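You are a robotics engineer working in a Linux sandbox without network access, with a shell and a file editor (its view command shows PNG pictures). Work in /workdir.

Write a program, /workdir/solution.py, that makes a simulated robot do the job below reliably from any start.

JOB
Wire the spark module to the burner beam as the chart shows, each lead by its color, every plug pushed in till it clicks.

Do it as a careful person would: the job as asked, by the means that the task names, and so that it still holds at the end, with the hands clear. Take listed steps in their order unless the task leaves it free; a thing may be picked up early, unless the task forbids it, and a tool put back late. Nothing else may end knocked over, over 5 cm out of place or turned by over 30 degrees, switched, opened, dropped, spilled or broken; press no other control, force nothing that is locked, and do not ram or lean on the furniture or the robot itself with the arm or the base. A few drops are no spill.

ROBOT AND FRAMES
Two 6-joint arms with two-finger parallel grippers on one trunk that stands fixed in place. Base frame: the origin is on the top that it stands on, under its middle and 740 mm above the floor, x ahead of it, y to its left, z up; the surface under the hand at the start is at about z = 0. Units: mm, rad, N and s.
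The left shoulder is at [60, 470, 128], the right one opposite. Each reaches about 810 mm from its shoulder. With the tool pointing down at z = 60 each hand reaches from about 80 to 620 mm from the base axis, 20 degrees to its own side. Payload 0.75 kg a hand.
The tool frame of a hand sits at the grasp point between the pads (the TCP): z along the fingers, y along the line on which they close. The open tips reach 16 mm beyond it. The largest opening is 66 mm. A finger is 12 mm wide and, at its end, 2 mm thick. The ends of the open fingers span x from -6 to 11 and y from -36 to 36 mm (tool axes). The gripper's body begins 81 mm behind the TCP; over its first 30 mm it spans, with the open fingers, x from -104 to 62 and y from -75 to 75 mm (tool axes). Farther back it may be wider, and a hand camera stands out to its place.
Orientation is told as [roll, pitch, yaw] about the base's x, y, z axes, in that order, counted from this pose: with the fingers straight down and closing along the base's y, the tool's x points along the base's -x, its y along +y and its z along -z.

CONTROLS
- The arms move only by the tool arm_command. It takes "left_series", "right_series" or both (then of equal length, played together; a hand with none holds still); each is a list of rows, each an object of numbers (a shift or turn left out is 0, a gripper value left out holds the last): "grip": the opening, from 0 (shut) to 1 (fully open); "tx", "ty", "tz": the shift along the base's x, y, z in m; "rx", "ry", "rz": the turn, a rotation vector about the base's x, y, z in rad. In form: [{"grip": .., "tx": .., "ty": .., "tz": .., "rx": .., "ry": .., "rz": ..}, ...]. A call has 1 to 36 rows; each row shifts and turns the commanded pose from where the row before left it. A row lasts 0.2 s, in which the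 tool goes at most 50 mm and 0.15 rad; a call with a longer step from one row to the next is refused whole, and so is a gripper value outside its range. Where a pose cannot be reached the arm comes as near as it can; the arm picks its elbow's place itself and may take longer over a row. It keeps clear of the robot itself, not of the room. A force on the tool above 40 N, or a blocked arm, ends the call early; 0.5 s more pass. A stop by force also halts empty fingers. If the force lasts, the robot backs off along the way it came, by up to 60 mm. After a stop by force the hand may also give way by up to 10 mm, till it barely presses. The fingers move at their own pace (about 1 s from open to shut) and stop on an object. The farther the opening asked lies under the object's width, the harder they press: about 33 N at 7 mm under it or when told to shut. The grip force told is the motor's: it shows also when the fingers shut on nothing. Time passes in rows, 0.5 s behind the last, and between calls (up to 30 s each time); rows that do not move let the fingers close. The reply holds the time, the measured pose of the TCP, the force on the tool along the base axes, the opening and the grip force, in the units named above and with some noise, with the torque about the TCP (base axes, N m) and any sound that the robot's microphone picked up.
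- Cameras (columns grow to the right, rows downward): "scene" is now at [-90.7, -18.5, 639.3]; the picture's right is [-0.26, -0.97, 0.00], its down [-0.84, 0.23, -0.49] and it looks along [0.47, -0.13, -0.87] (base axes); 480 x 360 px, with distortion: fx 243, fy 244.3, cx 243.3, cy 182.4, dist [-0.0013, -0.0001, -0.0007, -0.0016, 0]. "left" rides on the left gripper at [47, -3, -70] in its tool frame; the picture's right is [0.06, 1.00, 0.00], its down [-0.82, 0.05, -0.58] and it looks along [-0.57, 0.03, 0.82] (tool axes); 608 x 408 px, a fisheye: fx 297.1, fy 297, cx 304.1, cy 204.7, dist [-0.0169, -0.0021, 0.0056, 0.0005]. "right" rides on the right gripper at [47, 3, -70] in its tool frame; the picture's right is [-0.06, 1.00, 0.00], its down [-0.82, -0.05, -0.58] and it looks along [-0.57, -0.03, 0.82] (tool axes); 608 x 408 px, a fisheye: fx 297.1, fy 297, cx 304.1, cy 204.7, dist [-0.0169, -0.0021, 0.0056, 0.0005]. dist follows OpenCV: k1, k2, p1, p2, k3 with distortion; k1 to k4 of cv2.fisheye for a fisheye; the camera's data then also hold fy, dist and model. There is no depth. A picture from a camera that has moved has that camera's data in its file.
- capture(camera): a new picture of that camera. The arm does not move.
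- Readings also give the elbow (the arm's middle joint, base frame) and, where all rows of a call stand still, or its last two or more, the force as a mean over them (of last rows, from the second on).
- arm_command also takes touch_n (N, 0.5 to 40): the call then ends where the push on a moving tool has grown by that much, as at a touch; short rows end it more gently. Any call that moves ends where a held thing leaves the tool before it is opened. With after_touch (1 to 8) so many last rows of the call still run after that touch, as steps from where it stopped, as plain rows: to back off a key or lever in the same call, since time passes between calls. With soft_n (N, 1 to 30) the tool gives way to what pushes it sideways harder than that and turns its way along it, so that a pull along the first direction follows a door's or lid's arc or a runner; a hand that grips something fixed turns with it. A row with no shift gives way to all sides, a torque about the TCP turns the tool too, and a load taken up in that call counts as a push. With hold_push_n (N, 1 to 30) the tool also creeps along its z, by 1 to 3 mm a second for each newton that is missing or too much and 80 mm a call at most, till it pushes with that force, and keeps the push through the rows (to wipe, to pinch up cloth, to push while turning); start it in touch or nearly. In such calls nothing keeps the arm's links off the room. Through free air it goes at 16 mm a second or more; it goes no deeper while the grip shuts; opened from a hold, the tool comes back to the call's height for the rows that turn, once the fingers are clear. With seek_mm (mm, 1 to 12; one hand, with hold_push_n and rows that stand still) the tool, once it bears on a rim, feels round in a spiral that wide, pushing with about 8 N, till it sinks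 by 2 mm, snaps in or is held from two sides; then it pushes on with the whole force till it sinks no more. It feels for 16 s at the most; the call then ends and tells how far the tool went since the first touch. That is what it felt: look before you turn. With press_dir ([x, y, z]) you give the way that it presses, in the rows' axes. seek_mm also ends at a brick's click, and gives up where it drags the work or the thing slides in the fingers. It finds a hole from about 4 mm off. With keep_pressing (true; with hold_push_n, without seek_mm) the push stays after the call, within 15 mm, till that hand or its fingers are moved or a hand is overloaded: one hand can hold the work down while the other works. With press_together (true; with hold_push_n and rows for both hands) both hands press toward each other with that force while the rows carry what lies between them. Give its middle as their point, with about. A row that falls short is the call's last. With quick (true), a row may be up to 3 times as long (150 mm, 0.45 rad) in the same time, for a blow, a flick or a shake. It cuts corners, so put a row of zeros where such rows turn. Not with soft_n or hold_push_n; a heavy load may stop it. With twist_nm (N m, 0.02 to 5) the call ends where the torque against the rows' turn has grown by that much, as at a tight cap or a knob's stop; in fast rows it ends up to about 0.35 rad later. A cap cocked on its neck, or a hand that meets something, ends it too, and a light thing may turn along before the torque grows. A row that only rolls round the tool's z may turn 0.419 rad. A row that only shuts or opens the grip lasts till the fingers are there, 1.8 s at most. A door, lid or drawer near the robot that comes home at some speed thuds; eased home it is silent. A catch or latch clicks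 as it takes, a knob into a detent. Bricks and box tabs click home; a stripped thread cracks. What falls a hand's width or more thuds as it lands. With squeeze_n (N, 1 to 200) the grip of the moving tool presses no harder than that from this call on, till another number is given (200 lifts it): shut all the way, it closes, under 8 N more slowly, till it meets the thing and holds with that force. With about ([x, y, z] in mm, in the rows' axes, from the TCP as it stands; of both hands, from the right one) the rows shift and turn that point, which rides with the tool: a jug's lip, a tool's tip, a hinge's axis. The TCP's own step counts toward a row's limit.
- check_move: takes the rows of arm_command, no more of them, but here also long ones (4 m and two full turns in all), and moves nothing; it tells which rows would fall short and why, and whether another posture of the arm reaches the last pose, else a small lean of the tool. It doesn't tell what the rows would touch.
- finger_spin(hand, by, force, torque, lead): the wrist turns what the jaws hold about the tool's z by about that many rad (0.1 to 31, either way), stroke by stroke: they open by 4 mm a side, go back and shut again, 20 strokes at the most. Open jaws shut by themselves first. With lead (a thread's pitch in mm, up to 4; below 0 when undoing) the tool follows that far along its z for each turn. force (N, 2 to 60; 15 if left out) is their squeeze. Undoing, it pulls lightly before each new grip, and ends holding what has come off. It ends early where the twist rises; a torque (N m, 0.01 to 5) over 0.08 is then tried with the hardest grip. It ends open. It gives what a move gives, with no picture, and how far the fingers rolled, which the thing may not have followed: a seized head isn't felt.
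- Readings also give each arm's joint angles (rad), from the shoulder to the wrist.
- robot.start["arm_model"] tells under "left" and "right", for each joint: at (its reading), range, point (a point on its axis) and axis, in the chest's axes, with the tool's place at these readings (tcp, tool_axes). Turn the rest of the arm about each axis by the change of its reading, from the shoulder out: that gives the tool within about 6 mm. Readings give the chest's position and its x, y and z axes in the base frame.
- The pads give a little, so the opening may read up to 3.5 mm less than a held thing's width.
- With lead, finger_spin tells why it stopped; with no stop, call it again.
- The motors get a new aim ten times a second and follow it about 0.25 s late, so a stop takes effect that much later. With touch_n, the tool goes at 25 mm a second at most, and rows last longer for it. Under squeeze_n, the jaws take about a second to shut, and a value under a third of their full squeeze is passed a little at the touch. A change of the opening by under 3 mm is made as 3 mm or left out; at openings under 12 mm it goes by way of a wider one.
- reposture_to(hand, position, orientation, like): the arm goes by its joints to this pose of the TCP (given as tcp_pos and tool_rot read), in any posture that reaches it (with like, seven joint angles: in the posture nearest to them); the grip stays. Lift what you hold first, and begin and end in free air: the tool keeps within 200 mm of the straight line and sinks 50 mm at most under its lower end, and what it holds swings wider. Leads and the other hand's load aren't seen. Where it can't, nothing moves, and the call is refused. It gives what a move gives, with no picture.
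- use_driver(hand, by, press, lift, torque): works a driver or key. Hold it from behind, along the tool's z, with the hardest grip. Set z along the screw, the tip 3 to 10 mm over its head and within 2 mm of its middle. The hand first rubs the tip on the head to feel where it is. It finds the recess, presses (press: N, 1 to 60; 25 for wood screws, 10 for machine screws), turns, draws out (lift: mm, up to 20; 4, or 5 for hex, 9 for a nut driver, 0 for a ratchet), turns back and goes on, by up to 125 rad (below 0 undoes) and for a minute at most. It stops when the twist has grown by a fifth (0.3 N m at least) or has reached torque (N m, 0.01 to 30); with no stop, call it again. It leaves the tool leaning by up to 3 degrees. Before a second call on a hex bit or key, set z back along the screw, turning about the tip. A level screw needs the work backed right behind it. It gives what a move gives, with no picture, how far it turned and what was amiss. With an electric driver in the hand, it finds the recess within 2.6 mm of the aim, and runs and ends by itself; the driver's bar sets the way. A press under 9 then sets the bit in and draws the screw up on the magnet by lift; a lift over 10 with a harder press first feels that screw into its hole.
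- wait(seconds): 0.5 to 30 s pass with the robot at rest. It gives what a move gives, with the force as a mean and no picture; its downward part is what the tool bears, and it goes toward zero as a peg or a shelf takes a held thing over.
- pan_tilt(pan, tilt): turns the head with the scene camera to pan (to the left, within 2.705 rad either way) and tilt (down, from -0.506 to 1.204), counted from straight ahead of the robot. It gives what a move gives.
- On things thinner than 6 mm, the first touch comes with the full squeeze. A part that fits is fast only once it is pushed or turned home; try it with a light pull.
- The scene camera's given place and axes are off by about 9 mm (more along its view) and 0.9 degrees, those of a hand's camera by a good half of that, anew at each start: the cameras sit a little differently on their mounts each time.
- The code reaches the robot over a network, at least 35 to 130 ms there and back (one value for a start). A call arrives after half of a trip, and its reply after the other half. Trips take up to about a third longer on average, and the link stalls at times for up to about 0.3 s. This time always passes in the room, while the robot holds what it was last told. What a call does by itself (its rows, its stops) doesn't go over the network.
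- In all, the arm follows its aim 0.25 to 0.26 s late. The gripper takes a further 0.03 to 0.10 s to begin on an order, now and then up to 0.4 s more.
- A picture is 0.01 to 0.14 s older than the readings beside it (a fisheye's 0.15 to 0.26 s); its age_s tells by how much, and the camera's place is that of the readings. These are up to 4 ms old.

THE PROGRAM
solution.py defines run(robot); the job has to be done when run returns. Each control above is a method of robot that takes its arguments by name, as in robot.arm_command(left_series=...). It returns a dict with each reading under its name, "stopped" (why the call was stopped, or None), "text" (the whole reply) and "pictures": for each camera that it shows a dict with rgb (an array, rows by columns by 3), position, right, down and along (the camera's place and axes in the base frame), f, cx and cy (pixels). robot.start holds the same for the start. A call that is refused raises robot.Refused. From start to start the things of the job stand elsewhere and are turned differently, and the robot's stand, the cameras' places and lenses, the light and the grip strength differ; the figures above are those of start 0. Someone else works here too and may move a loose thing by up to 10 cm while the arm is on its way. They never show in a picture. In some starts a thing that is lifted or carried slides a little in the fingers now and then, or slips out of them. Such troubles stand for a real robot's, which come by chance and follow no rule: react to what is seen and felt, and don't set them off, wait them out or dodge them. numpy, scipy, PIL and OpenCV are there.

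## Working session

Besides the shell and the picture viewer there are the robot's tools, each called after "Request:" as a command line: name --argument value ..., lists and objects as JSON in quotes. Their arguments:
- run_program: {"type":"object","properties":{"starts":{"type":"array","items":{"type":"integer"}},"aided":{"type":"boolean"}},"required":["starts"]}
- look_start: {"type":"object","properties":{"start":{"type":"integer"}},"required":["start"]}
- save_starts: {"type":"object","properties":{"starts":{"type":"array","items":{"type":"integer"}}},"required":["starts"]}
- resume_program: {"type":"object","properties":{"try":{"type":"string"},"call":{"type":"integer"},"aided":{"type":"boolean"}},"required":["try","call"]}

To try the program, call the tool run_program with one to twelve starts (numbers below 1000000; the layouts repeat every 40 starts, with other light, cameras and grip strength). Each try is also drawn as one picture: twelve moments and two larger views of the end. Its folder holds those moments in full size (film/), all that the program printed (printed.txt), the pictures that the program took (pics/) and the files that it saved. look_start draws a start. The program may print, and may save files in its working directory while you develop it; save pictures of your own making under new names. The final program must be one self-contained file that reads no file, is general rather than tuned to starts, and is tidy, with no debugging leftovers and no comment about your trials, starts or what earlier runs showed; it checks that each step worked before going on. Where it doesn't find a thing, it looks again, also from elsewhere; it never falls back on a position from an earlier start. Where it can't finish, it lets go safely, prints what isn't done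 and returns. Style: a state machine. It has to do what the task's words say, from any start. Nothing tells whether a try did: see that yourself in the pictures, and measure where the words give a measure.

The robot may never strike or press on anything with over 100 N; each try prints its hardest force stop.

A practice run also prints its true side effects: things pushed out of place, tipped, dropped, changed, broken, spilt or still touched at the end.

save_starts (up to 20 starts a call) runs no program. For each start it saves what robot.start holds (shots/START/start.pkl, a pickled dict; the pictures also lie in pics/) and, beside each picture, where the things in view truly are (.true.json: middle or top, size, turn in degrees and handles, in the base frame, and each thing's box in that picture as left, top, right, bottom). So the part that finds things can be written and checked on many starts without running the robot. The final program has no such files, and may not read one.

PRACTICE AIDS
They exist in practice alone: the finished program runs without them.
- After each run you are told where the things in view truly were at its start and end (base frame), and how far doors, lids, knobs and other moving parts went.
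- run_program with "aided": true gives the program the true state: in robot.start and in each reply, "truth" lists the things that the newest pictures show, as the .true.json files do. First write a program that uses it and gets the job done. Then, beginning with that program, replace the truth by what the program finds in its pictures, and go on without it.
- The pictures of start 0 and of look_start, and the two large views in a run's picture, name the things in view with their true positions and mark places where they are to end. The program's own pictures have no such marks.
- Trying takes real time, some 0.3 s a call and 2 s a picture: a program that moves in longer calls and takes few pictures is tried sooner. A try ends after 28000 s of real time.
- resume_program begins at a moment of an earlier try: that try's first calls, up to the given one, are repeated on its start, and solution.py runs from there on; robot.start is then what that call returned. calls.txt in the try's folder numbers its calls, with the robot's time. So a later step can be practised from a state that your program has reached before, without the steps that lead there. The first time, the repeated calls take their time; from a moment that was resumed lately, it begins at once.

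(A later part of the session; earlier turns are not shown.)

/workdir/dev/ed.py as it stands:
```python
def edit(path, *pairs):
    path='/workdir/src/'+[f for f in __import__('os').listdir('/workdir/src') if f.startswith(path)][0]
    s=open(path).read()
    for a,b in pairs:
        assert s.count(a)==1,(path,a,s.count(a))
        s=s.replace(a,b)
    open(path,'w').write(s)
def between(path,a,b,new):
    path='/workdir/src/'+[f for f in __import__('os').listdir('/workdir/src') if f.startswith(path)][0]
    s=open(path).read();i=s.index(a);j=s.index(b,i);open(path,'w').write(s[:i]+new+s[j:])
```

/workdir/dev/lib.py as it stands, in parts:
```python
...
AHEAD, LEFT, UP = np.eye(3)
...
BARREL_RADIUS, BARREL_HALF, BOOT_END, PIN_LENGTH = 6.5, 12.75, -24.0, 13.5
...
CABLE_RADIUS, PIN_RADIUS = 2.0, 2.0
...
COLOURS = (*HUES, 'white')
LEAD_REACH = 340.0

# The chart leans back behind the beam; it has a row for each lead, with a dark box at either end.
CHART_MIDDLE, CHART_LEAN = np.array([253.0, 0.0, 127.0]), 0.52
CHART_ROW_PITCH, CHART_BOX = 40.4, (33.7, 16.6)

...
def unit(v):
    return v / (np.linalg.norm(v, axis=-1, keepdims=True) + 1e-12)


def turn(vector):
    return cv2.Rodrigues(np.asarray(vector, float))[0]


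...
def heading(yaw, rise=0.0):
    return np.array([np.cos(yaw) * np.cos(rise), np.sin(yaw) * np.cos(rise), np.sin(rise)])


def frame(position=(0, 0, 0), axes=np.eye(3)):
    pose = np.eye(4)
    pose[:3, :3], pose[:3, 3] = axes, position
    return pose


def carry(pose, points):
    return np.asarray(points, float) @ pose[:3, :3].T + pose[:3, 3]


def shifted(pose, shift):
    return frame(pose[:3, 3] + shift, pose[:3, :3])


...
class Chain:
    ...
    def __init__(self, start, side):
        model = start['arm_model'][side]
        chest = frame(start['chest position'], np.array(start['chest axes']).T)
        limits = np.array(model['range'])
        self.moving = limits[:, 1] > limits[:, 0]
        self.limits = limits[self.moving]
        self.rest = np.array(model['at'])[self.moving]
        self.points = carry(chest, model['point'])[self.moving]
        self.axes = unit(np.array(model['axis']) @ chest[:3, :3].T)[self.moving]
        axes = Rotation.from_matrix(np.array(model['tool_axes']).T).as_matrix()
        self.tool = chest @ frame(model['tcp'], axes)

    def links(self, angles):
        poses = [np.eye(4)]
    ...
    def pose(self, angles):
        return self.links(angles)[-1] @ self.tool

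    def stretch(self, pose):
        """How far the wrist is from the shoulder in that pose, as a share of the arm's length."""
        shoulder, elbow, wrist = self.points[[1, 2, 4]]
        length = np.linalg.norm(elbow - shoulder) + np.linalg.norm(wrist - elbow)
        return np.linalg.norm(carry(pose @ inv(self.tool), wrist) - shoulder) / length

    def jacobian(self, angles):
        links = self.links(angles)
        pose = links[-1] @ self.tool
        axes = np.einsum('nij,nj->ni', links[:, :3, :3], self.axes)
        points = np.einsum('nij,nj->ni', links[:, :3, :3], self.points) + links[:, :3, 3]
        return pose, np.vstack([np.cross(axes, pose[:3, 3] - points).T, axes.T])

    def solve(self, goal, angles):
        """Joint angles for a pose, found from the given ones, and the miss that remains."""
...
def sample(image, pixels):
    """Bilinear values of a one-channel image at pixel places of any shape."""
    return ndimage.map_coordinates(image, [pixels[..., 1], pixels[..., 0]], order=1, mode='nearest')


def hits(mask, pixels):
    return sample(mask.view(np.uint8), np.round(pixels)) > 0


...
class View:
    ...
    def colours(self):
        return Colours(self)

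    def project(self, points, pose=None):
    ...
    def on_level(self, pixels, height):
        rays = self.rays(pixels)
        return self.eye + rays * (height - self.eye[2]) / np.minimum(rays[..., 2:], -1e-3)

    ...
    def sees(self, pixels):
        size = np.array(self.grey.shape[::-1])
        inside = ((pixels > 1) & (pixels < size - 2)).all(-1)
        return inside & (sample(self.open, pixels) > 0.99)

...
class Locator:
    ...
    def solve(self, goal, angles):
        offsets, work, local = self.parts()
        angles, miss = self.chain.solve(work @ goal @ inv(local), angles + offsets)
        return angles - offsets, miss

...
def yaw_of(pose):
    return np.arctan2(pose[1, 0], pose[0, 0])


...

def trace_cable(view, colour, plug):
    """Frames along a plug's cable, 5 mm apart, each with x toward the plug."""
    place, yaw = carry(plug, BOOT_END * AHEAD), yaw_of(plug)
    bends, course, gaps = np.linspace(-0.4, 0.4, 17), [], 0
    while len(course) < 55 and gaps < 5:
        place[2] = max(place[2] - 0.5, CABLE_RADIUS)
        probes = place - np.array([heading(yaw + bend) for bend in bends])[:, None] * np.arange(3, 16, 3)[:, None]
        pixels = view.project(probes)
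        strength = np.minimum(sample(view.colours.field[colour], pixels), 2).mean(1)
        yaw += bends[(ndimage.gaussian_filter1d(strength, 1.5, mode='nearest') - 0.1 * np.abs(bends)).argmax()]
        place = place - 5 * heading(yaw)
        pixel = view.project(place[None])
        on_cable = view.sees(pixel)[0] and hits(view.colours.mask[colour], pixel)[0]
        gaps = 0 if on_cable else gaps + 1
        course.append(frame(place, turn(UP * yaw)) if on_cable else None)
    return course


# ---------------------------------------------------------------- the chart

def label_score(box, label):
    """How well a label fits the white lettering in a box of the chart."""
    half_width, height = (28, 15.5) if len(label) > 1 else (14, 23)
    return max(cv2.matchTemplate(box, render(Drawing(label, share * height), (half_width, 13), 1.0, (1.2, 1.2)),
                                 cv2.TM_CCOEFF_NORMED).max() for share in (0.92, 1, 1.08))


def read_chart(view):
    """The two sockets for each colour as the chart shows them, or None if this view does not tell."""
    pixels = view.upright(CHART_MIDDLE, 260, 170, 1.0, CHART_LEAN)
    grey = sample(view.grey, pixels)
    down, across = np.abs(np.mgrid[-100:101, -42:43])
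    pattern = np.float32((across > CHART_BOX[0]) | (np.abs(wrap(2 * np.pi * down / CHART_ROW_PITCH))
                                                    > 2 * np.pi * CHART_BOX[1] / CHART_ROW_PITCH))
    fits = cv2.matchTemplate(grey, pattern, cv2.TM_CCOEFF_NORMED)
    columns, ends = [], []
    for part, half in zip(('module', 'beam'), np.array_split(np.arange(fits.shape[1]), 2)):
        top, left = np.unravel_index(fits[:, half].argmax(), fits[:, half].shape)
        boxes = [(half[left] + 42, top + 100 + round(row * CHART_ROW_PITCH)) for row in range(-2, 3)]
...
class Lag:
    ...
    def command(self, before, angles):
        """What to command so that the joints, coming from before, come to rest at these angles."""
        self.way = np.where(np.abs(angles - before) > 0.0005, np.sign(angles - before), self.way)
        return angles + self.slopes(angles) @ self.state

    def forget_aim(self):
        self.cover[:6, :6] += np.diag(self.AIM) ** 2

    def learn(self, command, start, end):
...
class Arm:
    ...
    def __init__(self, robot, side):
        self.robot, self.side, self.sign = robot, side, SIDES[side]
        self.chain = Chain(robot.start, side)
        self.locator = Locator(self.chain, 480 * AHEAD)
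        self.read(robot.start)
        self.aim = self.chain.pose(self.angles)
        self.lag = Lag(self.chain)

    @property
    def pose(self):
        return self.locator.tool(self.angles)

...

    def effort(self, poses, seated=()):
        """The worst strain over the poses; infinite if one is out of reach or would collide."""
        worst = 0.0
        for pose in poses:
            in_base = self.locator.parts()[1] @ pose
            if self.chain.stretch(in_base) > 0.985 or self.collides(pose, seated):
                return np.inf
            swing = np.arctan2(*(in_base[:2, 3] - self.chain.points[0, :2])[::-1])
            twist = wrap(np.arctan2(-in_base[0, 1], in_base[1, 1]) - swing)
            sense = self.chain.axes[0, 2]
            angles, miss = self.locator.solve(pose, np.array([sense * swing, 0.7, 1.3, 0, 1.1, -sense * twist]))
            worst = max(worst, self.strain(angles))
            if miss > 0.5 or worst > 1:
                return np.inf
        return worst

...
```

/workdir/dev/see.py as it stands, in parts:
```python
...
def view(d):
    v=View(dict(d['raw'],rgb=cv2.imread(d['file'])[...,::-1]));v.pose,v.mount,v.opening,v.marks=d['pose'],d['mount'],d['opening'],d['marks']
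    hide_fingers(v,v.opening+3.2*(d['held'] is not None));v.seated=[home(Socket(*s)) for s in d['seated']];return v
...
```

View /workdir/v/a.png

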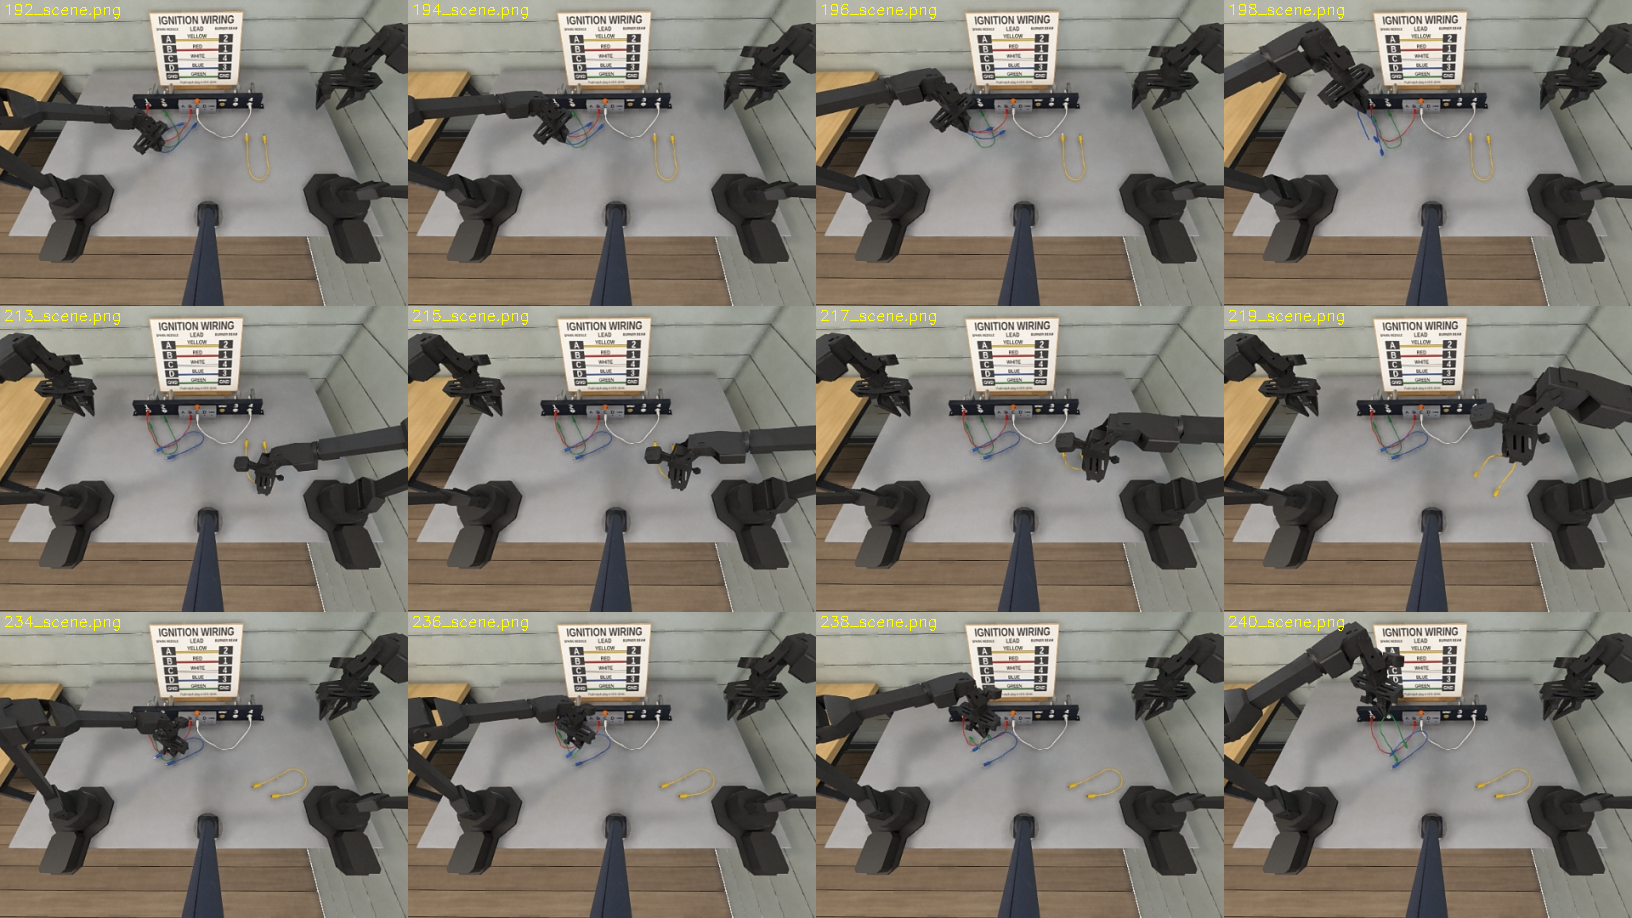

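```bash
cd /workdir; for r in 9 13 8 5; do echo == $r; grep -B9 -A7 "STOPPED" runs/016_start$r/trace.txt | cut -c1-175 | head -60; done; cat dev/pu.py
```

```text
== 9
GRASP yellow #392 sim 678 real 1516
   #393 grip 0 -> 11.7 sq 25.1
PUSH yellow #393 sim 681 real 1521
   #394 l mv [-15.7  68.   45.9] err [-1.3  0.5  0.9] rot [-0.2  0.1  0.3] F [-17.5  10.6   2.3] w 11.7 11.0 st 0.12
   #395 l mv [-15.   68.   45.9] err [-1.5  0.3  0.9] rot [0.4 0.4 0.1] F [-26.6  21.    2.5] w 11.7 11.0 st 0.16
   #396 l mv [-14.6  68.   45.9] err [-2.1  0.1  1.1] rot [0.1 0.3 0.1] F [-14.6  -2.5  -0.7] w 11.7 17.0 st 0.14
   #397 pic130 l marks 2 jump [-0.1 -0.2 -0.5] cpu 0.8
     refit yellow [-15.1  68.1  32.4] y-0.3 r-0.2 d [ 0.5  0.1 -0.2] T[509.0, 115.0, 32.0] y0 r0 T[474.0, 18.0, 32.0] y0 r0
     pin [11.2 -0.   0.3] held [ 5.3  0.1 13.2] vs first [-0.3  0.1  0.4] [ 0.2 -0.1  0.4]
     STOPPED stopped in row 4 (left hand): the force on the tool passed its limit at 40 N (the readings are from after the stop); the commanded pose is now the measured one
  TROUBLE the left arm was stopped: stopped in row 4 (left hand): the force on the tool passed its limit at 40 N (the readings are from after the stop); the commanded pose is 
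RECOVER yellow #398 sim 687 real 1536
   #399 l mv [-51.6  67.7  46.2] err [ 1.8 -3.4 13.8] rot [-1.4 -1.   0.1] F [ 10.4 -17.3  -2.3] w 11.7  st 0.00
   #400 l mv [-131.7   67.8   65.6] err [-0.   2.3  1.9] rot [-0.   0.  -0.3] F [ 2.2 -3.7  4. ] w 11.7  st 0.00
   #401 l mv [-131.7   67.8   22.1] err [-0.  -0.1 -0.4] rot [ 0.1 -0.1 -0.1] F [ 1.7 -1.9  3.3] w 11.7  st 0.00
   #402 grip 24.0 -> 23.7 sq 0.4
   #403 l mv [-131.7   67.8   70.6] err [-0.9 -2.1  1.7] rot [-0.2 -0.2 -0.2] F [ 0.3 -0.6 -6.2] w 23.7  st 0.00
--
   #426 pic139 l marks 2 jump [ 0.6 -0.1 -0.3] cpu 0.6
     refit yellow [-16.9  67.8  32.2] y0.2 r-0.0 d [1.1 0.1 0.3] T[509.0, 115.0, 32.0] y0 r0 T[472.0, 18.0, 32.0] y0 r-1
     pin [ 9.2 -0.1  0.2] held [ 3.   0.1 11.4] vs first [-1.   0.1  0.1] [ 0.  -1.3  0.1]
   #427 l mv [-17.7  67.9  43.5] err [0.3 0.2 0.6] rot [-0.   0.3  0.3] F [-35.1  18.5   2.9] w 11.7 23.0 st 0.17
   #428 l mv [-15.4  67.9  43.5] err [-1.6  0.1  0.6] rot [0.1 0.4 0.1] F [-32.2   9.4   7.7] w 11.7 23.0 st 0.18
   #429 pic140 l marks 2 jump [-0.2 -0.3 -0.3] cpu 0.7
     refit yellow [-14.6  67.9  32.2] y0.0 r-0.1 d [1.1 0.1 0.3] T[509.0, 115.0, 32.0] y0 r0 T[474.0, 18.0, 32.0] y0 r-1
     pin [11.5 -0.1  0.2] held [ 3.   0.1 11.3] vs first [-1.   0.1  0.1] [ 0.1 -1.3  0.1]
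RELEASE yellow #429 sim 732 real 1621
     STOPPED stopped in row 2 (left hand): the force on the tool passed its limit at 40 N (the readings are from after the stop); the commanded pose is now the measured one
  TROUBLE the left arm was stopped: stopped in row 2 (left hand): the force on the tool passed its limit at 40 N (the readings are from after the stop); the commanded pose is 
RECOVER yellow #430 sim 734 real 1624
   #431 l mv [-52.5  67.4  43.1] err [ 4.1 -1.7 13.7] rot [-1.4 -0.8 -0.2] F [ 11.4 -17.8  -1. ] w 11.7  st 0.00
   #432 l mv [-132.6   67.5   62.9] err [0.4 1.1 2.1] rot [-0.2 -0.   0. ] F [ 2.3 -4.   3.7] w 11.7  st 0.00
   #433 l mv [-132.6   67.5   19.4] err [-1.  -0.7  0.1] rot [0.1 0.1 0. ] F [ 1.7 -4.1  3. ] w 11.7  st 0.00
   #434 grip 24.0 -> 23.9 sq 0.9
   #435 l mv [-132.6   67.5   67.9] err [-0.7 -1.6  1. ] rot [-0.2 -0.1  0.1] F [-0.4  1.9 -6.1] w 23.7  st 0.00
--
   #451 l mv [-26.5  67.9  45.2] err [ 1.8 -0.   0.6] rot [ 0.   0.1 -0.1] F [-18.9  13.1  -1.2] w 11.7 11.0 st 0.09
   #452 l mv [-22.7  67.9  45.2] err [ 1.8 -0.1  0.6] rot [ 0.2  0.1 -0.1] F [-20.8  15.7  -1.7] w 11.7 11.0 st 0.13
   #453 l mv [-19.   67.9  45.2] err [-0.3 -0.2  0.5] rot [0.1 0.1 0.2] F [-21.7  11.6   3.2] w 11.7 11.0 st 0.15
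   #454 l mv [-17.3  67.9  45.2] err [-1.5 -0.2  0.6] rot [-0.   0.4  0.1] F [-23.7  15.6   2.9] w 11.7 11.0 st 0.16
   #455 l mv [-16.9  67.9  45.2] err [-1.5  0.2  0.8] rot [ 0.1  0.4 -0.1] F [-25.4  11.2   3.2] w 11.7 17.0 st 0.16
   #456 pic148 l marks 2 jump [-0.1 -0.2 -0.3] cpu 0.7
     refit yellow [-17.1  68.   32.3] y-0.1 r0.2 d [0.  0.1 0.2] T[509.0, 115.0, 32.0] y0 r0 T[472.0, 18.0, 32.0] y0 r0
     pin [ 9.  -0.   0.3] held [ 5.1  0.1 12.3] vs first [-0.1  0.1 -0.3] [ 0.1 -0.6  0.2]
   #457 l mv [-16.5  67.9  45.3] err [ 0.5 -0.2  0.8] rot [-0.2  0.5 -0.1] F [-29.7  10.6   4.8] w 11.7 23.0 st 0.18
     STOPPED stopped in row 4 (left hand): the force on the tool passed its limit at 40 N (the readings are from after the stop); the commanded pose is now the measured one
  TROUBLE the left arm was stopped: stopped in row 4 (left hand): the force on the tool passed its limit at 40 N (the readings are from after the stop); the commanded pose is 
RECOVER yellow #458 sim 776 real 1694
   #459 l mv [-51.1  67.6  45.5] err [ 5.1 -1.3 13.7] rot [-1.4 -1.   0.1] F [ 11.6 -18.1  -2. ] w 11.7  st 0.00
   #460 l mv [-131.3   67.6   64.8] err [-0. -0.  2.] rot [ 0.1 -0.3 -0.2] F [ 2.2 -4.2  4.6] w 11.7  st 0.00
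   #461 l mv [-131.3   67.6   21.3] err [-1.1  0.4  0.8] rot [-0.  -0.   0.1] F [ 1.5 -3.8  4.7] w 11.7  st 0.00
   #462 grip 24.0 -> 23.7 sq 0.1
   #463 l mv [-131.3   67.6   69.8] err [-1.8 -1.8 -0.1] rot [-0.2  0.1 -0. ] F [-0.9  0.5 -5.9] w 23.7  st 0.00
--
     pin [-14.2  -1.7  -1. ] held [ 3.2  0.1 10.7] vs first [-1.4  0.1 -0. ] [ 0.2 -0.7  0.4]
   #676 l mv [-32.4  67.9  42.9] err [-1.  -0.2  0.7] rot [ 0.   0.1 -0.2] F [-11.9  17.   -0.8] w 11.5  st 0.03
   #677 pic200 l marks 1 jump [0.  0.  0.1] cpu 0.4
     refit yellow [-31.6  67.7  32.9] y-0.3 r-0.2 d [-0.4 -0.1  0.2] T[509.0, 115.0, 32.0] y0 r0 T[458.0, 18.0, 33.0] y0 r-1
     pin [-5.2 -0.4  0.8] held [ 3.3  0.1 10.6] vs first [-1.3  0.1 -0.1] [ 0.3 -0.8  0.6]
PUSH yellow #677 sim 1117 real 2103
== 13
     refit green [   1.2 -120.1   32.7] y-0.0 r0.6 d [ 0.3 -0.2 -0.1] T[371.0, 265.0, 7.0] y76 r0 T[490.0, -70.0, 32.0] y-1 r0
     pin [-4.6 -0.1  0.9] held [ 4.7 -0.2 11.4] vs first [-0.2 -0.2  0. ] [ 0.2 -0.8  0.6]
PUSH green #264 sim 494 real 1118
   #265 r mv [   8.2 -119.8   44.2] err [ 2.3 -0.7  0.5] rot [ 0.1 -0.1  0.4] F [-19.6 -11.6  -1.9] w 11.6 11.0 st 0.09
   #266 r mv [  12.6 -119.8   44.2] err [ 2.3 -0.6  0.6] rot [ 0.2 -0.2  0.1] F [-15.8  -7.5  -1.4] w 11.6 11.0 st 0.14
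   #267 r mv [  16.9 -119.8   44.2] err [-0.4 -0.4  0.4] rot [-0.3  0.3  0.2] F [-27.1 -16.8  -1.3] w 11.6 11.0 st 0.19
   #268 r mv [  18.5 -119.8   44.2] err [-1.2 -0.5  0.5] rot [-0.2  0.4 -0.1] F [-23.3 -10.9   2.9] w 11.6 11.0 st 0.20
     HEARD snap
   #269 r mv [  19.1 -119.8   44.2] err [ 1.9 -0.4  0.5] rot [-0.   0.2 -0.2] F [-33.7 -17.1  -2.2] w 11.6 17.0 st 0.24
     STOPPED stopped in row 4 (right hand): the force on the tool passed its limit at 40 N (the readings are from after the stop); the commanded pose is now the measured one
RELEASE green #270 sim 504 real 1140
   #271 r mv [  21.3 -119.5   44.8] err [ 0.1 -0.2  0.1] rot [0.  0.  0.2] F [1.3 2.7 1.3] w 11.6  st 0.28
   #272 grip 23.0 -> 20.4 sq 0.0
   #273 r mv [   6.2 -119.8   90.6] err [ 0.8  3.4 11.8] rot [ 1.  -1.2  0.1] F [16.2 17.   1.2] w 22.6  st 0.31
CHECK green #273 sim 509 real 1145
   #274 r mv [  -3.4 -120.    94.1] err [ 1.4  0.9 12.5] rot [ 0.8 -1.1 -0. ] F [-11.9 -12.8  -0.4] w 66.0  st 0.00
   #275 pic86 r marks 6 jump [-0.6  0.3  0.3] cpu 1.4
--
   #292 l mv [-26.6 -65.1  43.8] err [ 1.7  0.  -0.4] rot [-0.   0.1 -0.1] F [-14.7   6.7  -0.8] w 11.6 11.0 st 0.02
   #293 l mv [-23.  -65.1  43.8] err [ 1.8 -0.1 -0.4] rot [-0.1  0.   0.1] F [-12.7   4.4  -0.5] w 11.6 11.0 st 0.04
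   #294 l mv [-19.2 -65.1  43.8] err [-0.2 -0.  -0.4] rot [-0.   0.4 -0.2] F [-16.3   6.8   2.3] w 11.6 11.0 st 0.07
   #295 l mv [-17.5 -65.1  43.8] err [-1.5 -0.2 -0.3] rot [ 0.1  0.4 -0.1] F [-19.8  11.8   1.7] w 11.6 11.0 st 0.09
   #296 l mv [-17.  -65.1  43.8] err [ 0.3  0.  -0.2] rot [-0.2  0.2 -0.1] F [-14.6  -1.2   4.6] w 11.6 17.0 st 0.08
   #297 l mv [-14.8 -65.1  43.8] err [-1.7 -0.2 -0.2] rot [-0.1  0.2  0. ] F [-31.   19.1   0.6] w 11.6 17.0 st 0.09
   #298 pic94 l marks 1 jump [ 0.3  0.  -0.1] cpu 0.4
     refit green NONE T[475.0, -18.0, 31.0] y-1 r2 T[509.0, -70.0, 32.0] y-1 r0
     pin [11.4 -0.1 -0.4] held [ 4.3  0.1 11.5] vs first [0.1 0.1 0.3] [-0.3 -1.7 -0.5]
     STOPPED stopped in row 4 (left hand): the force on the tool passed its limit at 40 N (the readings are from after the stop); the commanded pose is now the measured one
  TROUBLE the left arm was stopped: stopped in row 4 (left hand): the force on the tool passed its limit at 40 N (the readings are from after the stop); the commanded pose is 
RECOVER green #299 sim 550 real 1245
   #300 l mv [-51.3 -65.1  43.3] err [ 2.6 -2.3 13. ] rot [-0.7 -1.  -0.4] F [ 11.8 -18.1  -1.7] w 11.6  st 0.00
   #301 l mv [-131.3  -68.1   63.7] err [-0.7 -0.4  4.4] rot [-0.8 -0.4 -0.1] F [ 2.6 -5.   4.4] w 11.6  st 0.00
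   #302 l mv [-131.3  -68.1   20.2] err [-0.4 -0.9  3.5] rot [-0.6 -0.2 -0.1] F [ 1.9 -4.9  4. ] w 11.6  st 0.00
   #303 grip 24.0 -> 23.6 sq 0.0
   #304 l mv [-131.3  -68.1   68.7] err [-0.8 -0.8 -3.5] rot [ 0.6  0.1 -0.2] F [-0.8  2.8 -6.4] w 23.6  st 0.00
== 8
   #209 pic71 l marks 2 jump [ 0.2 -0.3  0.1] cpu 0.6
     refit blue [-31.3 -35.1  32.5] y-0.1 r-0.3 d [ 0.1  0.  -0. ] T[458.0, 15.0, 33.0] y0 r0 T[509.0, -135.0, 32.0] y0 r0
     pin [-5.  -1.2  0.3] held [ 4.4  0.2 13.3] vs first [-1.6  0.2  1.1] [ 0.1 -0.8  0.2]
PUSH blue #209 sim 384 real 930
   #210 l mv [-27.8 -34.3  45.8] err [1.9 0.3 0.2] rot [0.  0.2 0. ] F [-12.6   7.9   0.7] w 11.8 11.0 st 0.10
   #211 l mv [-23.9 -34.3  45.8] err [ 3.6  0.3 -0.2] rot [ 0.  -0.1  0. ] F [-20.6  18.7  -0.8] w 11.8 11.0 st 0.14
   #212 l mv [-18.3 -34.3  45.8] err [-0.8  0.   0.3] rot [-0.2  0.6  0.5] F [-19.8  15.4   2.4] w 11.8 11.0 st 0.18
   #213 l mv [-17.2 -34.3  45.8] err [0.6 0.3 0.5] rot [0.  0.3 0. ] F [-19.3  11.    1.7] w 11.8 17.0 st 0.19
     HEARD snap
     STOPPED stopped in row 4 (left hand): the force on the tool passed its limit at 40 N (the readings are from after the stop); the commanded pose is now the measured one
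   #215 l mv [-12.5 -34.3  45.8] err [-2.1  0.1  0.4] rot [-0.   0.4  0.3] F [  1.7 -18.3  -3.7] w 11.8 10.0 st 0.22
RELEASE blue #215 sim 393 real 946
   #216 l mv [-14.6 -34.1  46.1] err [ 0.2 -0.1 -0. ] rot [-0.2  0.2 -0.1] F [  1.6   0.4 -12.4] w 11.8  st 0.22
   #217 grip 23.0 -> 22.8 sq 0.0
   #218 l mv [-28.9 -35.7  99. ] err [-2.  -5.1 11.9] rot [-0.9 -1.  -0.3] F [  9.5 -14.5  -0.8] w 22.8  st 0.29
CHECK blue #218 sim 398 real 950
   #219 l mv [-38.  -34.   93.8] err [1.4 2.3 4.5] rot [-0.7 -0.5  0.5] F [-9.  16.7 -1.3] w 65.2  st 0.00
== 5
PUSH red #82 sim 156 real 481
   #83 l mv [-28.   33.9  44.1] err [3.5 0.3 0.1] rot [-0.2  0.2 -0.1] F [-16.2  12.2  -2.3] w 11.5 11.0 st 0.00
   #84 l mv [-22.5  33.9  44.1] err [ 1.7  0.1 -0.1] rot [-0.   0.1 -0.2] F [-17.1   9.8   0.4] w 11.5 11.0 st 0.00
   #85 l mv [-18.8  33.9  44.1] err [-0.5  0.   0.2] rot [0.2 0.4 0.4] F [-16.7   7.9   2.4] w 11.5 11.0 st 0.00
   #86 l mv [-17.4  33.9  44.1] err [-1.2  0.3  0.4] rot [ 0.3  0.4 -0.2] F [-13.6  -3.2  -2. ] w 11.5 17.0 st 0.00
   #87 pic34 l marks 5 jump [ 0.1 -0.3 -0.3] cpu 0.9
     refit red [-15.9  34.   32.2] y-0.1 r-0.0 d [0.7 0.1 0.3] T[509.0, 245.0, 32.0] y0 r0 T[473.0, 34.0, 32.0] y0 r-1
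     pin [10.3  0.   0.1] held [ 3.1  0.1 11.9] vs first [-0.7  0.1  0. ] [ 0.1 -0.9  0.1]
     HEARD snap
     STOPPED stopped in row 4 (left hand): the force on the tool passed its limit at 40 N (the readings are from after the stop); the commanded pose is now the measured one
   #89 l mv [-12.6  33.9  44. ] err [-1.8 -0.1  0.1] rot [-0.2  0.4 -0.1] F [-20.5  12.3  -4.8] w 11.5 10.0 st 0.00
RELEASE red #89 sim 168 real 501
   #90 l mv [-14.4  33.8  44.1] err [-0.1 -0.1  0. ] rot [0.  0.1 0. ] F [-7.4  7.7 -5.6] w 11.5  st 0.00
   #91 grip 23.0 -> 23.4 sq 0.0
   #92 l mv [-28.6  33.8  90.4] err [ 2.1 -1.6  8.5] rot [-0.7 -0.6 -0.4] F [ 7.7 -9.2 -2.4] w 23.4  st 0.03
CHECK red #92 sim 172 real 505
   #93 l mv [-35.4  34.   94.1] err [0.6 2.3 8.7] rot [-0.9 -0.8  0.3] F [-11.5  14.4  -2.6] w 65.9  st 0.05
import sys,re,glob
for run in sys.argv[1:]:
    a=run.split('_');t=open(glob.glob(f'/workdir/runs/{int(a[0]):03d}_start{a[1]}')[0]+'/trace.txt').read()
    print(run)
    for m in re.finditer(r'^PUSH (\w+).*?\n(.*?)^(?=[A-Z])',t,re.S|re.M):
        out=[]
        for l in m.group(2).splitlines():
            g=re.search(r'mv \[(.*?)\] err \[(.*?)\].*F \[(.*?)\] w (\S+) (\S*) st',l)
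            if g and g.group(5):
                p,e,f=[[float(x) for x in g.group(i).split()] for i in(1,2,3)];out.append(f"{p[0]+e[0]:.1f}@{f[0]:.0f}")
            elif 'HEARD' in l: out.append('*')
            elif 'STOP' in l: out.append('STOP')
        gap=re.search(r'gap (.*)',t[m.end():m.end()+2500]) if t[m.end():].startswith('RELEASE') else None
        print('  ',m.group(1),l.split()[1] if 0 else '',' '.join(out),'|',gap and gap.group(1))
```

```bash
cd /workdir/dev; python pu.py 16_23 16_10 16_7 16_13 16_21 16_24; grep -n "^PUSH white" ../runs/016_start23/trace.txt; awk '/^PUSH white/{c++} c==2' ../runs/016_start23/trace.txt | head -32 | cut -c1-180
```

```text
16_23
   red  9.3@-15 13.0@-12 14.6@-23 16.8@-6 * 18.8@-21 18.8@-29 | red ('beam', '1') 0.0
   red  -26.7@-15 -22.8@-14 -20.6@-17 -19.8@-16 * -15.0@-19 -14.5@-25 | red ('module', 'B') -0.6
   white  -24.6@-16 -20.8@-14 -19.3@-22 -18.8@-5 -18.0@-8 * -13.9@-31 -14.0@-24 | white ('module', 'C') -0.5
   white  5.2@-7 8.0@-13 11.3@-20 12.4@-21 12.8@-17 13.5@-18 | white ('beam', '4') 0.9
   blue  5.3@-14 10.0@-13 11.4@-18 15.1@-18 * 16.8@-27 16.9@-22 | blue ('beam', '3') -0.6
   blue  -22.4@-12 -18.6@-17 -17.2@-16 -15.7@-21 * -12.1@-18 -11.7@-24 | blue ('module', 'D') -0.5
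   yellow  7.8@-17 11.9@-13 13.4@-20 * 18.5@-20 18.7@-25 | yellow ('beam', '2') -0.4
   yellow  -22.2@-15 -19.3@-19 * -15.5@-19 -13.9@-16 -13.8@-4 | yellow ('module', 'A') -0.4
   green  8.1@-12 11.6@-14 13.3@-22 14.3@-24 * 18.4@-24 18.6@-25 | green ('beam', 'GND') -0.1
   green  -23.0@-14 -19.2@-13 -18.0@-17 -17.6@-10 * -12.9@-31 -12.9@-19 | green ('module', 'GND') -0.4
16_10
   red  8.5@-16 12.6@-16 14.0@-22 14.7@-21 * 18.0@-11 18.1@-29 | red ('beam', '1') -0.5
   red  -24.4@-16 -20.0@-8 -18.2@-15 -18.0@-6 -17.7@-12 * -13.5@-33 -13.4@-24 | red ('module', 'B') -0.1
   white  -22.1@-17 -19.1@-14 -17.7@-17 * -12.7@-21 -12.3@-23 | white ('module', 'C') -0.5
   white  8.9@-15 14.2@-12 16.1@-25 * 20.2@-19 20.4@-29 | white ('beam', '4') -1.1
   blue  7.6@-15 11.1@-13 12.9@-18 13.9@-24 * 18.4@-26 18.6@-27 | blue ('beam', '3') -0.8
   blue  -24.4@-12 -20.4@-10 -18.9@-20 * -14.9@-18 -14.1@-21 | blue ('module', 'D') -0.5
   yellow  7.4@-16 11.3@-14 13.1@-17 13.6@-24 * 17.9@-25 18.0@-25 | yellow ('beam', '2') -0.6
   yellow  -23.1@-16 -19.2@-19 -18.1@-22 * -13.3@-21 -12.9@-17 | yellow ('module', 'A') -0.0
   green  7.4@-15 11.2@-12 13.4@-20 14.0@-22 * 17.4@-19 18.7@-14 19.0@-26 | green ('beam', 'GND') -0.5
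   green  -23.6@-11 -20.4@-15 -18.9@-19 -18.3@-23 * -13.7@-18 -13.7@-19 | green ('module', 'GND') -0.7
   yellow  -25.8@-16 -21.1@-12 -19.7@-18 * -14.5@-21 -14.3@-20 | yellow ('module', 'A') -0.5
16_7
   white  6.4@-13 8.9@-15 12.1@-16 13.9@-23 * 16.9@-17 18.0@-23 18.1@-22 | white ('beam', '4') -0.7
   white  -19.6@-16 -15.9@-16 -15.0@-17 * -10.8@-26 -10.8@-25 | white ('module', 'C') -0.2
   red  10.0@-14 13.4@-14 15.0@-20 * 18.9@-16 19.4@-25 | red ('beam', '1') -0.3
   red  -23.4@-11 -19.2@-14 -17.9@-20 * -13.4@-15 -13.3@-23 | red ('module', 'B') -0.7
   blue  8.5@-11 12.8@-13 14.4@-20 14.8@-23 * 19.0@-19 19.1@-21 | blue ('beam', '3') -0.9
   blue  -24.0@-11 -19.1@-9 -18.2@-17 -17.4@-16 * -13.0@-27 -13.0@-21 | blue ('module', 'D') -0.6
   yellow  7.1@-9 11.6@-13 12.2@-19 * 17.7@-23 17.8@-24 | yellow ('beam', '2') -0.5
   yellow  -22.0@-8 -18.3@-12 -17.4@-19 * -12.4@-22 -12.4@-20 | yellow ('module', 'A') -0.4
   green  5.9@-11 9.5@-11 11.4@-17 12.5@-18 * 16.3@-17 16.5@-19 | green ('beam', 'GND') 0.0
   green  -24.2@-12 -20.4@-10 -18.8@-16 -17.8@-20 * -13.5@-18 -13.5@-24 | green ('module', 'GND') -0.8
16_13
   red  7.5@-14 11.4@-17 13.6@-26 * 16.4@-19 17.6@-26 17.6@-27 | red ('beam', '1') -0.2
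   red  -22.1@-8 -20.3@-21 -19.6@-23 * -15.2@-25 -15.0@-22 | red ('module', 'B') -0.4
   white  -25.7@-18 -20.5@-12 -18.8@-20 -17.5@-27 * -13.6@-25 -13.5@-28 | white ('module', 'C') -0.5
   white  8.9@-15 13.2@-13 15.3@-19 16.5@-21 * 20.4@-23 20.6@-25 | white ('beam', '4') -0.8
   blue  8.8@-16 12.7@-17 14.7@-24 * 18.7@-16 19.0@-25 | blue ('beam', '3') -0.9
   blue  -23.3@-17 -19.5@-18 -18.4@-24 -18.2@-18 * -13.4@-31 -12.9@-23 | blue ('module', 'D') -0.5
   green  10.5@-20 14.9@-16 16.5@-27 17.3@-23 * 21.0@-34 STOP | green ('beam', 'GND') -0.4
   green  -24.9@-15 -21.2@-13 -19.4@-16 -19.0@-20 -16.7@-15 -16.5@-31 STOP | None
   green  -26.7@-17 -22.3@-18 -21.5@-18 -19.7@-14 * -15.9@-25 -15.8@-26 | green ('module', 'GND') -0.3
   yellow  8.9@-16 12.3@-13 14.2@-22 15.4@-27 * 18.7@-8 19.3@-20 | yellow ('beam', '2') -0.6
   yellow  -23.9@-13 -20.4@-15 -18.4@-22 * -14.7@-17 -13.7@-24 | yellow ('module', 'A') -0.6
16_21
   white  -27.1@-13 -21.5@-14 -19.3@-12 -18.9@-22 * -14.4@-23 -14.4@-23 | white ('module', 'C') -0.6
   white  8.3@-15 11.2@-11 12.7@-18 14.4@-20 15.2@-21 * 19.2@-25 19.4@-24 | white ('beam', '4') -0.8
   red  6.1@-13 9.8@-14 11.3@-20 * 15.3@-17 15.6@-26 | red ('beam', '1') -0.1
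   red  -23.6@-16 -19.3@-14 -17.9@-24 -17.2@-22 * -13.3@-29 -13.1@-25 | red ('module', 'B') -0.5
   blue  -0.6@-11 3.8@-15 5.2@-20 * 9.6@-24 9.7@-24 | blue ('beam', '3') -0.7
   blue  -21.5@-13 -18.4@-14 -16.8@-22 -15.7@-10 * -11.9@-23 -11.8@-22 | blue ('module', 'D') -0.5
   yellow  8.7@-12 11.9@-15 13.4@-19 14.5@-20 * 18.4@-9 18.4@-19 | yellow ('beam', '2') -0.0
   yellow  -24.1@-11 -19.6@-15 -17.0@-18 -16.5@-25 * -12.5@-22 -12.6@-21 | yellow ('module', 'A') -0.1
   green  11.9@-14 16.1@-20 19.3@-19 * 20.7@-31 20.4@-25 | green ('beam', 'GND') 1.0
   green  -25.3@-14 -21.3@-12 -18.8@-19 -17.6@-25 * -13.5@-23 -13.5@-24 | green ('module', 'GND') -0.7
16_24
   red  6.5@-14 11.5@-18 13.1@-23 * 16.1@-20 17.7@-23 17.7@-30 | red ('beam', '1') -0.1
   red  -26.7@-16 -23.7@-17 -20.7@-15 -18.9@-20 -18.4@-22 * -14.0@-18 -13.8@-22 | red ('module', 'B') -0.4
   white  -23.0@-16 -19.4@-19 -18.1@-20 * -13.5@-24 -13.4@-25 | white ('module', 'C') -0.3
   white  8.3@-15 11.6@-12 13.5@-23 * 17.4@-18 18.3@-27 | white ('beam', '4') -0.6
   blue  6.1@-12 9.9@-13 12.0@-20 12.7@-23 * 16.8@-25 16.8@-25 | blue ('beam', '3') -0.7
   blue  -23.0@-13 -19.6@-13 -17.0@-18 * -13.6@-17 -12.9@-22 | blue ('module', 'D') -0.5
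   yellow  5.3@-15 8.3@-11 11.2@-18 12.1@-18 13.8@-28 * 17.4@-25 17.5@-20 | yellow ('beam', '2') -0.1
   yellow  -23.0@-12 -19.2@-13 -17.6@-22 * -12.9@-19 -12.7@-27 | yellow ('module', 'A') -0.3
   green  9.3@-11 12.6@-15 14.0@-18 * 18.4@-19 19.5@-22 | green ('beam', 'GND') -0.3
   green  -25.1@-11 -21.3@-13 -19.0@-18 -16.5@-9 * -14.9@-16 -14.7@-27 | green ('module', 'GND') -0.4
181:PUSH white #108 sim 210 real 572
234:PUSH white #136 sim 256 real 665
PUSH white #136 sim 256 real 665
   #137 r mv [   4.7 -254.9   44.9] err [ 0.5 -0.2 -0.6] rot [ 0.1  0.1 -0.1] F [-6.9 -0.7  1.4] w 11.5 11.0 st 0.37
   #138 r mv [   7.2 -254.9   44.9] err [ 0.8 -0.2 -1.5] rot [-0.2  0.3  0.1] F [-12.6   0.3   0.3] w 11.5 11.0 st 0.36
   #139 r mv [  10.  -254.9   44.9] err [ 1.3 -0.  -1.5] rot [-0.   0.2  0. ] F [-19.5  -4.   -1.7] w 11.5 11.0 st 0.36
   #140 r mv [  13.2 -254.9   44.9] err [-0.8  0.1 -1.6] rot [ 0.   0.4 -0.3] F [-20.6  -4.2   0.8] w 11.5 11.0 st 0.35
   #141 r mv [  14.3 -254.9   44.9] err [-1.5  0.1 -1.4] rot [ 0.   0.5 -0.2] F [-17.4  -0.4 -10.5] w 11.5 17.0 st 0.34
   #142 pic50 r marks 5 jump [-0.3 -0.3  0.8] cpu 1.3
     refit white [  14.4 -255.3   31.6] y-0.8 r0.8 d [ 0.2 -0.2 -0.1] T[477.0, -50.0, 32.0] y0 r0 T[504.0, -305.0, 31.0] y1 r2
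     pin [ 8.5 -0.4 -0.8] held [ 4.5 -0.1 12.1] vs first [ 0.1 -0.1  0.2] [ 0.3 -0.3  0.5]
   #143 r mv [  14.4 -254.9   44.7] err [-0.9 -0.3  0.4] rot [ 0.   0.3 -0.1] F [-17.6   1.6  -9.5] w 11.5 23.0 st 0.35
   #144 pic51 r marks 5 jump [-0.1  0.  -0.2] cpu 0.9
     refit white [  15.2 -255.4   32.4] y-0.5 r0.9 d [-0.  -0.2  0. ] T[477.0, -50.0, 32.0] y0 r0 T[505.0, -305.0, 32.0] y1 r1
     pin [ 9.3 -0.4  0.1] held [ 4.5 -0.1 11.9] vs first [ 0.1 -0.1  0. ] [ 0.3 -0.3  0.5]
RELEASE white #144 sim 268 real 692
     HEARD snap
   #145 r mv [  13.4 -255.3   45. ] err [ 2.3 -0.4  1.3] rot [ 0.3 -0.6  0.2] F [12.1  5.2 -8.9] w 11.5  st 0.38
   #146 grip 23.0 -> 22.6 sq 0.0
   #147 r mv [   0.6 -256.7   91.6] err [-0.4  1.4  2.3] rot [ 0.1 -0.2 -0.2] F [11.2  3.6 -1.8] w 22.6  st 0.10
CHECK white #147 sim 274 real 698
   #148 r mv [  -3.4 -255.    94.1] err [-0.  -0.5 -1.7] rot [0.1 0.5 0.1] F [-9.8 -4.4 -1.6] w 66.0  st 0.00
   #149 pic52 r marks 6 jump [0.1 0.5 0.5] cpu 1.1
     refit white [  18.4 -255.1   32.3] y-0.4 r-0.2 d [-0.9 -0.1  0.3] T[477.0, -50.0, 32.0] y0 r0 T[507.0, -305.0, 32.0] y0 r-1
     gap white ('beam', '4') 0.9
CHOOSE white #149 sim 276 real 705
LOCATE blue #149 sim 276 real 705
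   #150 r mv [-183.  -339.4  229.3] err [-1.   0.7 -0.5] rot [-0.1 -0.4 -0.3] F [ 0.3  1.1 -6.2] w 66.0  st 0.00
   #151 l mv [-89.4 206.2 180. ] err [ 0.6  2.  -3. ] rot [ 0.4  0.3 -0. ] F [-9.5  9.3 -4.4] w 66.0  st 0.00
   #152 pic53 l marks 5 jump [-0.5  0.2  0.7] cpu 0.7
     found blue ['1.20 [-60.5  96.5   6.7] y-3.8 r-3.4', '1.20 [-58.8 176.5   6.1] y-0.2 r-4.4'] T[431.0, 126.0, 7.0] y0 r0 T[429.0, 46.0, 7.0] y-2 r0
PLAN blue #152 sim 282 real 712
   errand right 0.6 False [-60.5  96.5   6.7] y-3.8 r-0.0 -> ('beam', '3') [  19.2 -185.    32. ] y0.0 r0.0 roll 0.00
REACH blue #152 sim 282 real 712
```

```bash
cd /workdir/dev; cp -r ../src ../dev/src_016; python - <<'E'
from ed import *
# ---- reach
between('p1','    def stretch(self, pose):','    def jacobian',
'''    def stretch(self, pose):
        """The way from the shoulder to the wrist in that pose, in lengths of the arm."""
        return (carry(pose @ inv(self.tool), self.points[4]) - self.points[1]) / self.length

    def within_reach(self, pose):
        """The pose, drawn toward the shoulder if the arm is too short for it."""
        stretch = self.stretch(pose)
        return shifted(pose, -max(np.linalg.norm(stretch) - 0.99, 0) * self.length * unit(stretch))

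''')
edit('p1',("        self.tool = chest @ frame(model['tcp'], axes)\n","        self.tool = chest @ frame(model['tcp'], axes)\n        self.length = np.linalg.norm(np.diff(self.points[[1, 2, 4]], axis=0), axis=1).sum()\n"))
edit('p2',("self.chain.solve(work @ goal @ inv(local), angles + offsets)","self.chain.solve(self.chain.within_reach(work @ goal @ inv(local)), angles + offsets)"))
edit('p4',("def effort(self, poses, seated=()):","def effort(self, poses, seated=(), stretch=0.985):"),
 ("if self.chain.stretch(in_base) > 0.985 or","if np.linalg.norm(self.chain.stretch(in_base)) > stretch or"),
 ("""    def forget_aim(self):
        self.cover[:6, :6] += np.diag(self.AIM) ** 2
""","""    def after_stop(self, angles):
        \"\"\"The pose that the arm must be aimed at when a stop has left it standing at these angles.\"\"\"
        self.way = np.zeros(6)
        self.cover[:6, :6] += np.diag(self.AIM) ** 2
        return self.chain.pose(self.command(angles, angles))
"""),
 ("""                self.aim = self.chain.pose(self.angles)
                self.lag.forget_aim()
""","""                self.aim = self.lag.after_stop(self.angles)
"""))
# ---- cables
between('p3','def trace_cable','# ---------------------------------------------------------------- the chart',
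'''def trace_cable(view, colour, plug):
    """Frames along a plug's cable, 5 mm apart, each with x toward the plug; short hidden parts are bridged."""
    place, yaw = carry(plug, BOOT_END * AHEAD), yaw_of(plug)
    bends, course, seen = np.linspace(-0.4, 0.4, 17), [], 0
    while len(course) < min(seen + 7, MIDDLE_STEP + 13):
        place[2] = max(place[2] - 0.5, CABLE_RADIUS)
        probes = place - np.array([heading(yaw + bend) for bend in bends])[:, None] * np.arange(3, 16, 3)[:, None]
        strength = np.minimum(sample(view.colours.field[colour], view.project(probes)), 2).mean(1)
        yaw += bends[(ndimage.gaussian_filter1d(strength, 1.5, mode='nearest') - 0.1 * np.abs(bends)).argmax()]
        place = place - 5 * heading(yaw)
        course.append(frame(place, turn(UP * yaw)))
        pixel = view.project(place[None])
        if view.sees(pixel)[0] and hits(view.colours.mask[colour], pixel)[0]:
            seen = len(course)
    return course[:seen]


def lying_across(view, colour, plug, course):
    """The colours of the leads that lie on top of a plug or of the course of its cable."""
    places = np.array([carry(plug, BARREL_HALF * AHEAD), plug[:3, 3], carry(plug, BOOT_END * AHEAD)]
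                      + [spot[:3, 3] for spot in course])
    pixels = view.project(np.linspace(places[:-1], places[1:], 10, endpoint=False))
    hidden = view.sees(pixels) & ~hits(view.colours.mask[colour], pixels)
    return {other for other in COLOURS if (hidden & hits(view.colours.mask[other], pixels)).sum() > 3}


def refit_cable(view, colour, spot):
    """The frame on a cable that this view shows close to the spot; None if it is not there."""
    pixels = np.argwhere(view.colours.mask[colour] & (view.open > 0))[:, ::-1]
    points = carry(inv(spot), view.on_level(pixels, spot[2, 3]))
    along, across = points[(np.abs(points[:, :2]) < [13, 17]).all(1), :2].T
    if len(along) < 60 or np.ptp(along) < 6:
        return None
    slope, offset = np.polyfit(along, across, 1)
    return spot @ frame(offset * LEFT, turn(UP * np.clip(slope, -0.4, 0.4)))


''')
edit('p0',("LEAD_REACH = 340.0\n","LEAD_REACH = 340.0\n\n# A loose lead lies in a U; its middle is so many steps of 5 mm along the cable.\nU_LENGTH, U_WIDTH, MIDDLE_STEP = 195.0, 80.0, 37\n"))
E
grep -n "stretch" ../src/*.py *.py | grep -v "^lib\|solution_016" | head -20
```

```text
../src/p1_geometry.py:98:    def stretch(self, pose):
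../src/p1_geometry.py:104:        stretch = self.stretch(pose)
../src/p1_geometry.py:105:        return shifted(pose, -max(np.linalg.norm(stretch) - 0.99, 0) * self.length * unit(stretch))
../src/p4_arm.py:102:        """Nil for an easy posture; over 1 near full stretch, a straight wrist or a joint's limit."""
../src/p4_arm.py:118:    def effort(self, poses, seated=(), stretch=0.985):
../src/p4_arm.py:123:            if np.linalg.norm(self.chain.stretch(in_base)) > stretch or self.collides(pose, seated):
../src/p5_job.py:453:        """Bring the pin up to its hole; the last stretch always runs forward, so that friction acts alike."""
r1.py:9:        if m['n'] in ns: print(run,m['n'],'start',m['start'],'end',m['end'],'stretch %.3f'%ch.stretch(ch.pose(m['end'])))
```

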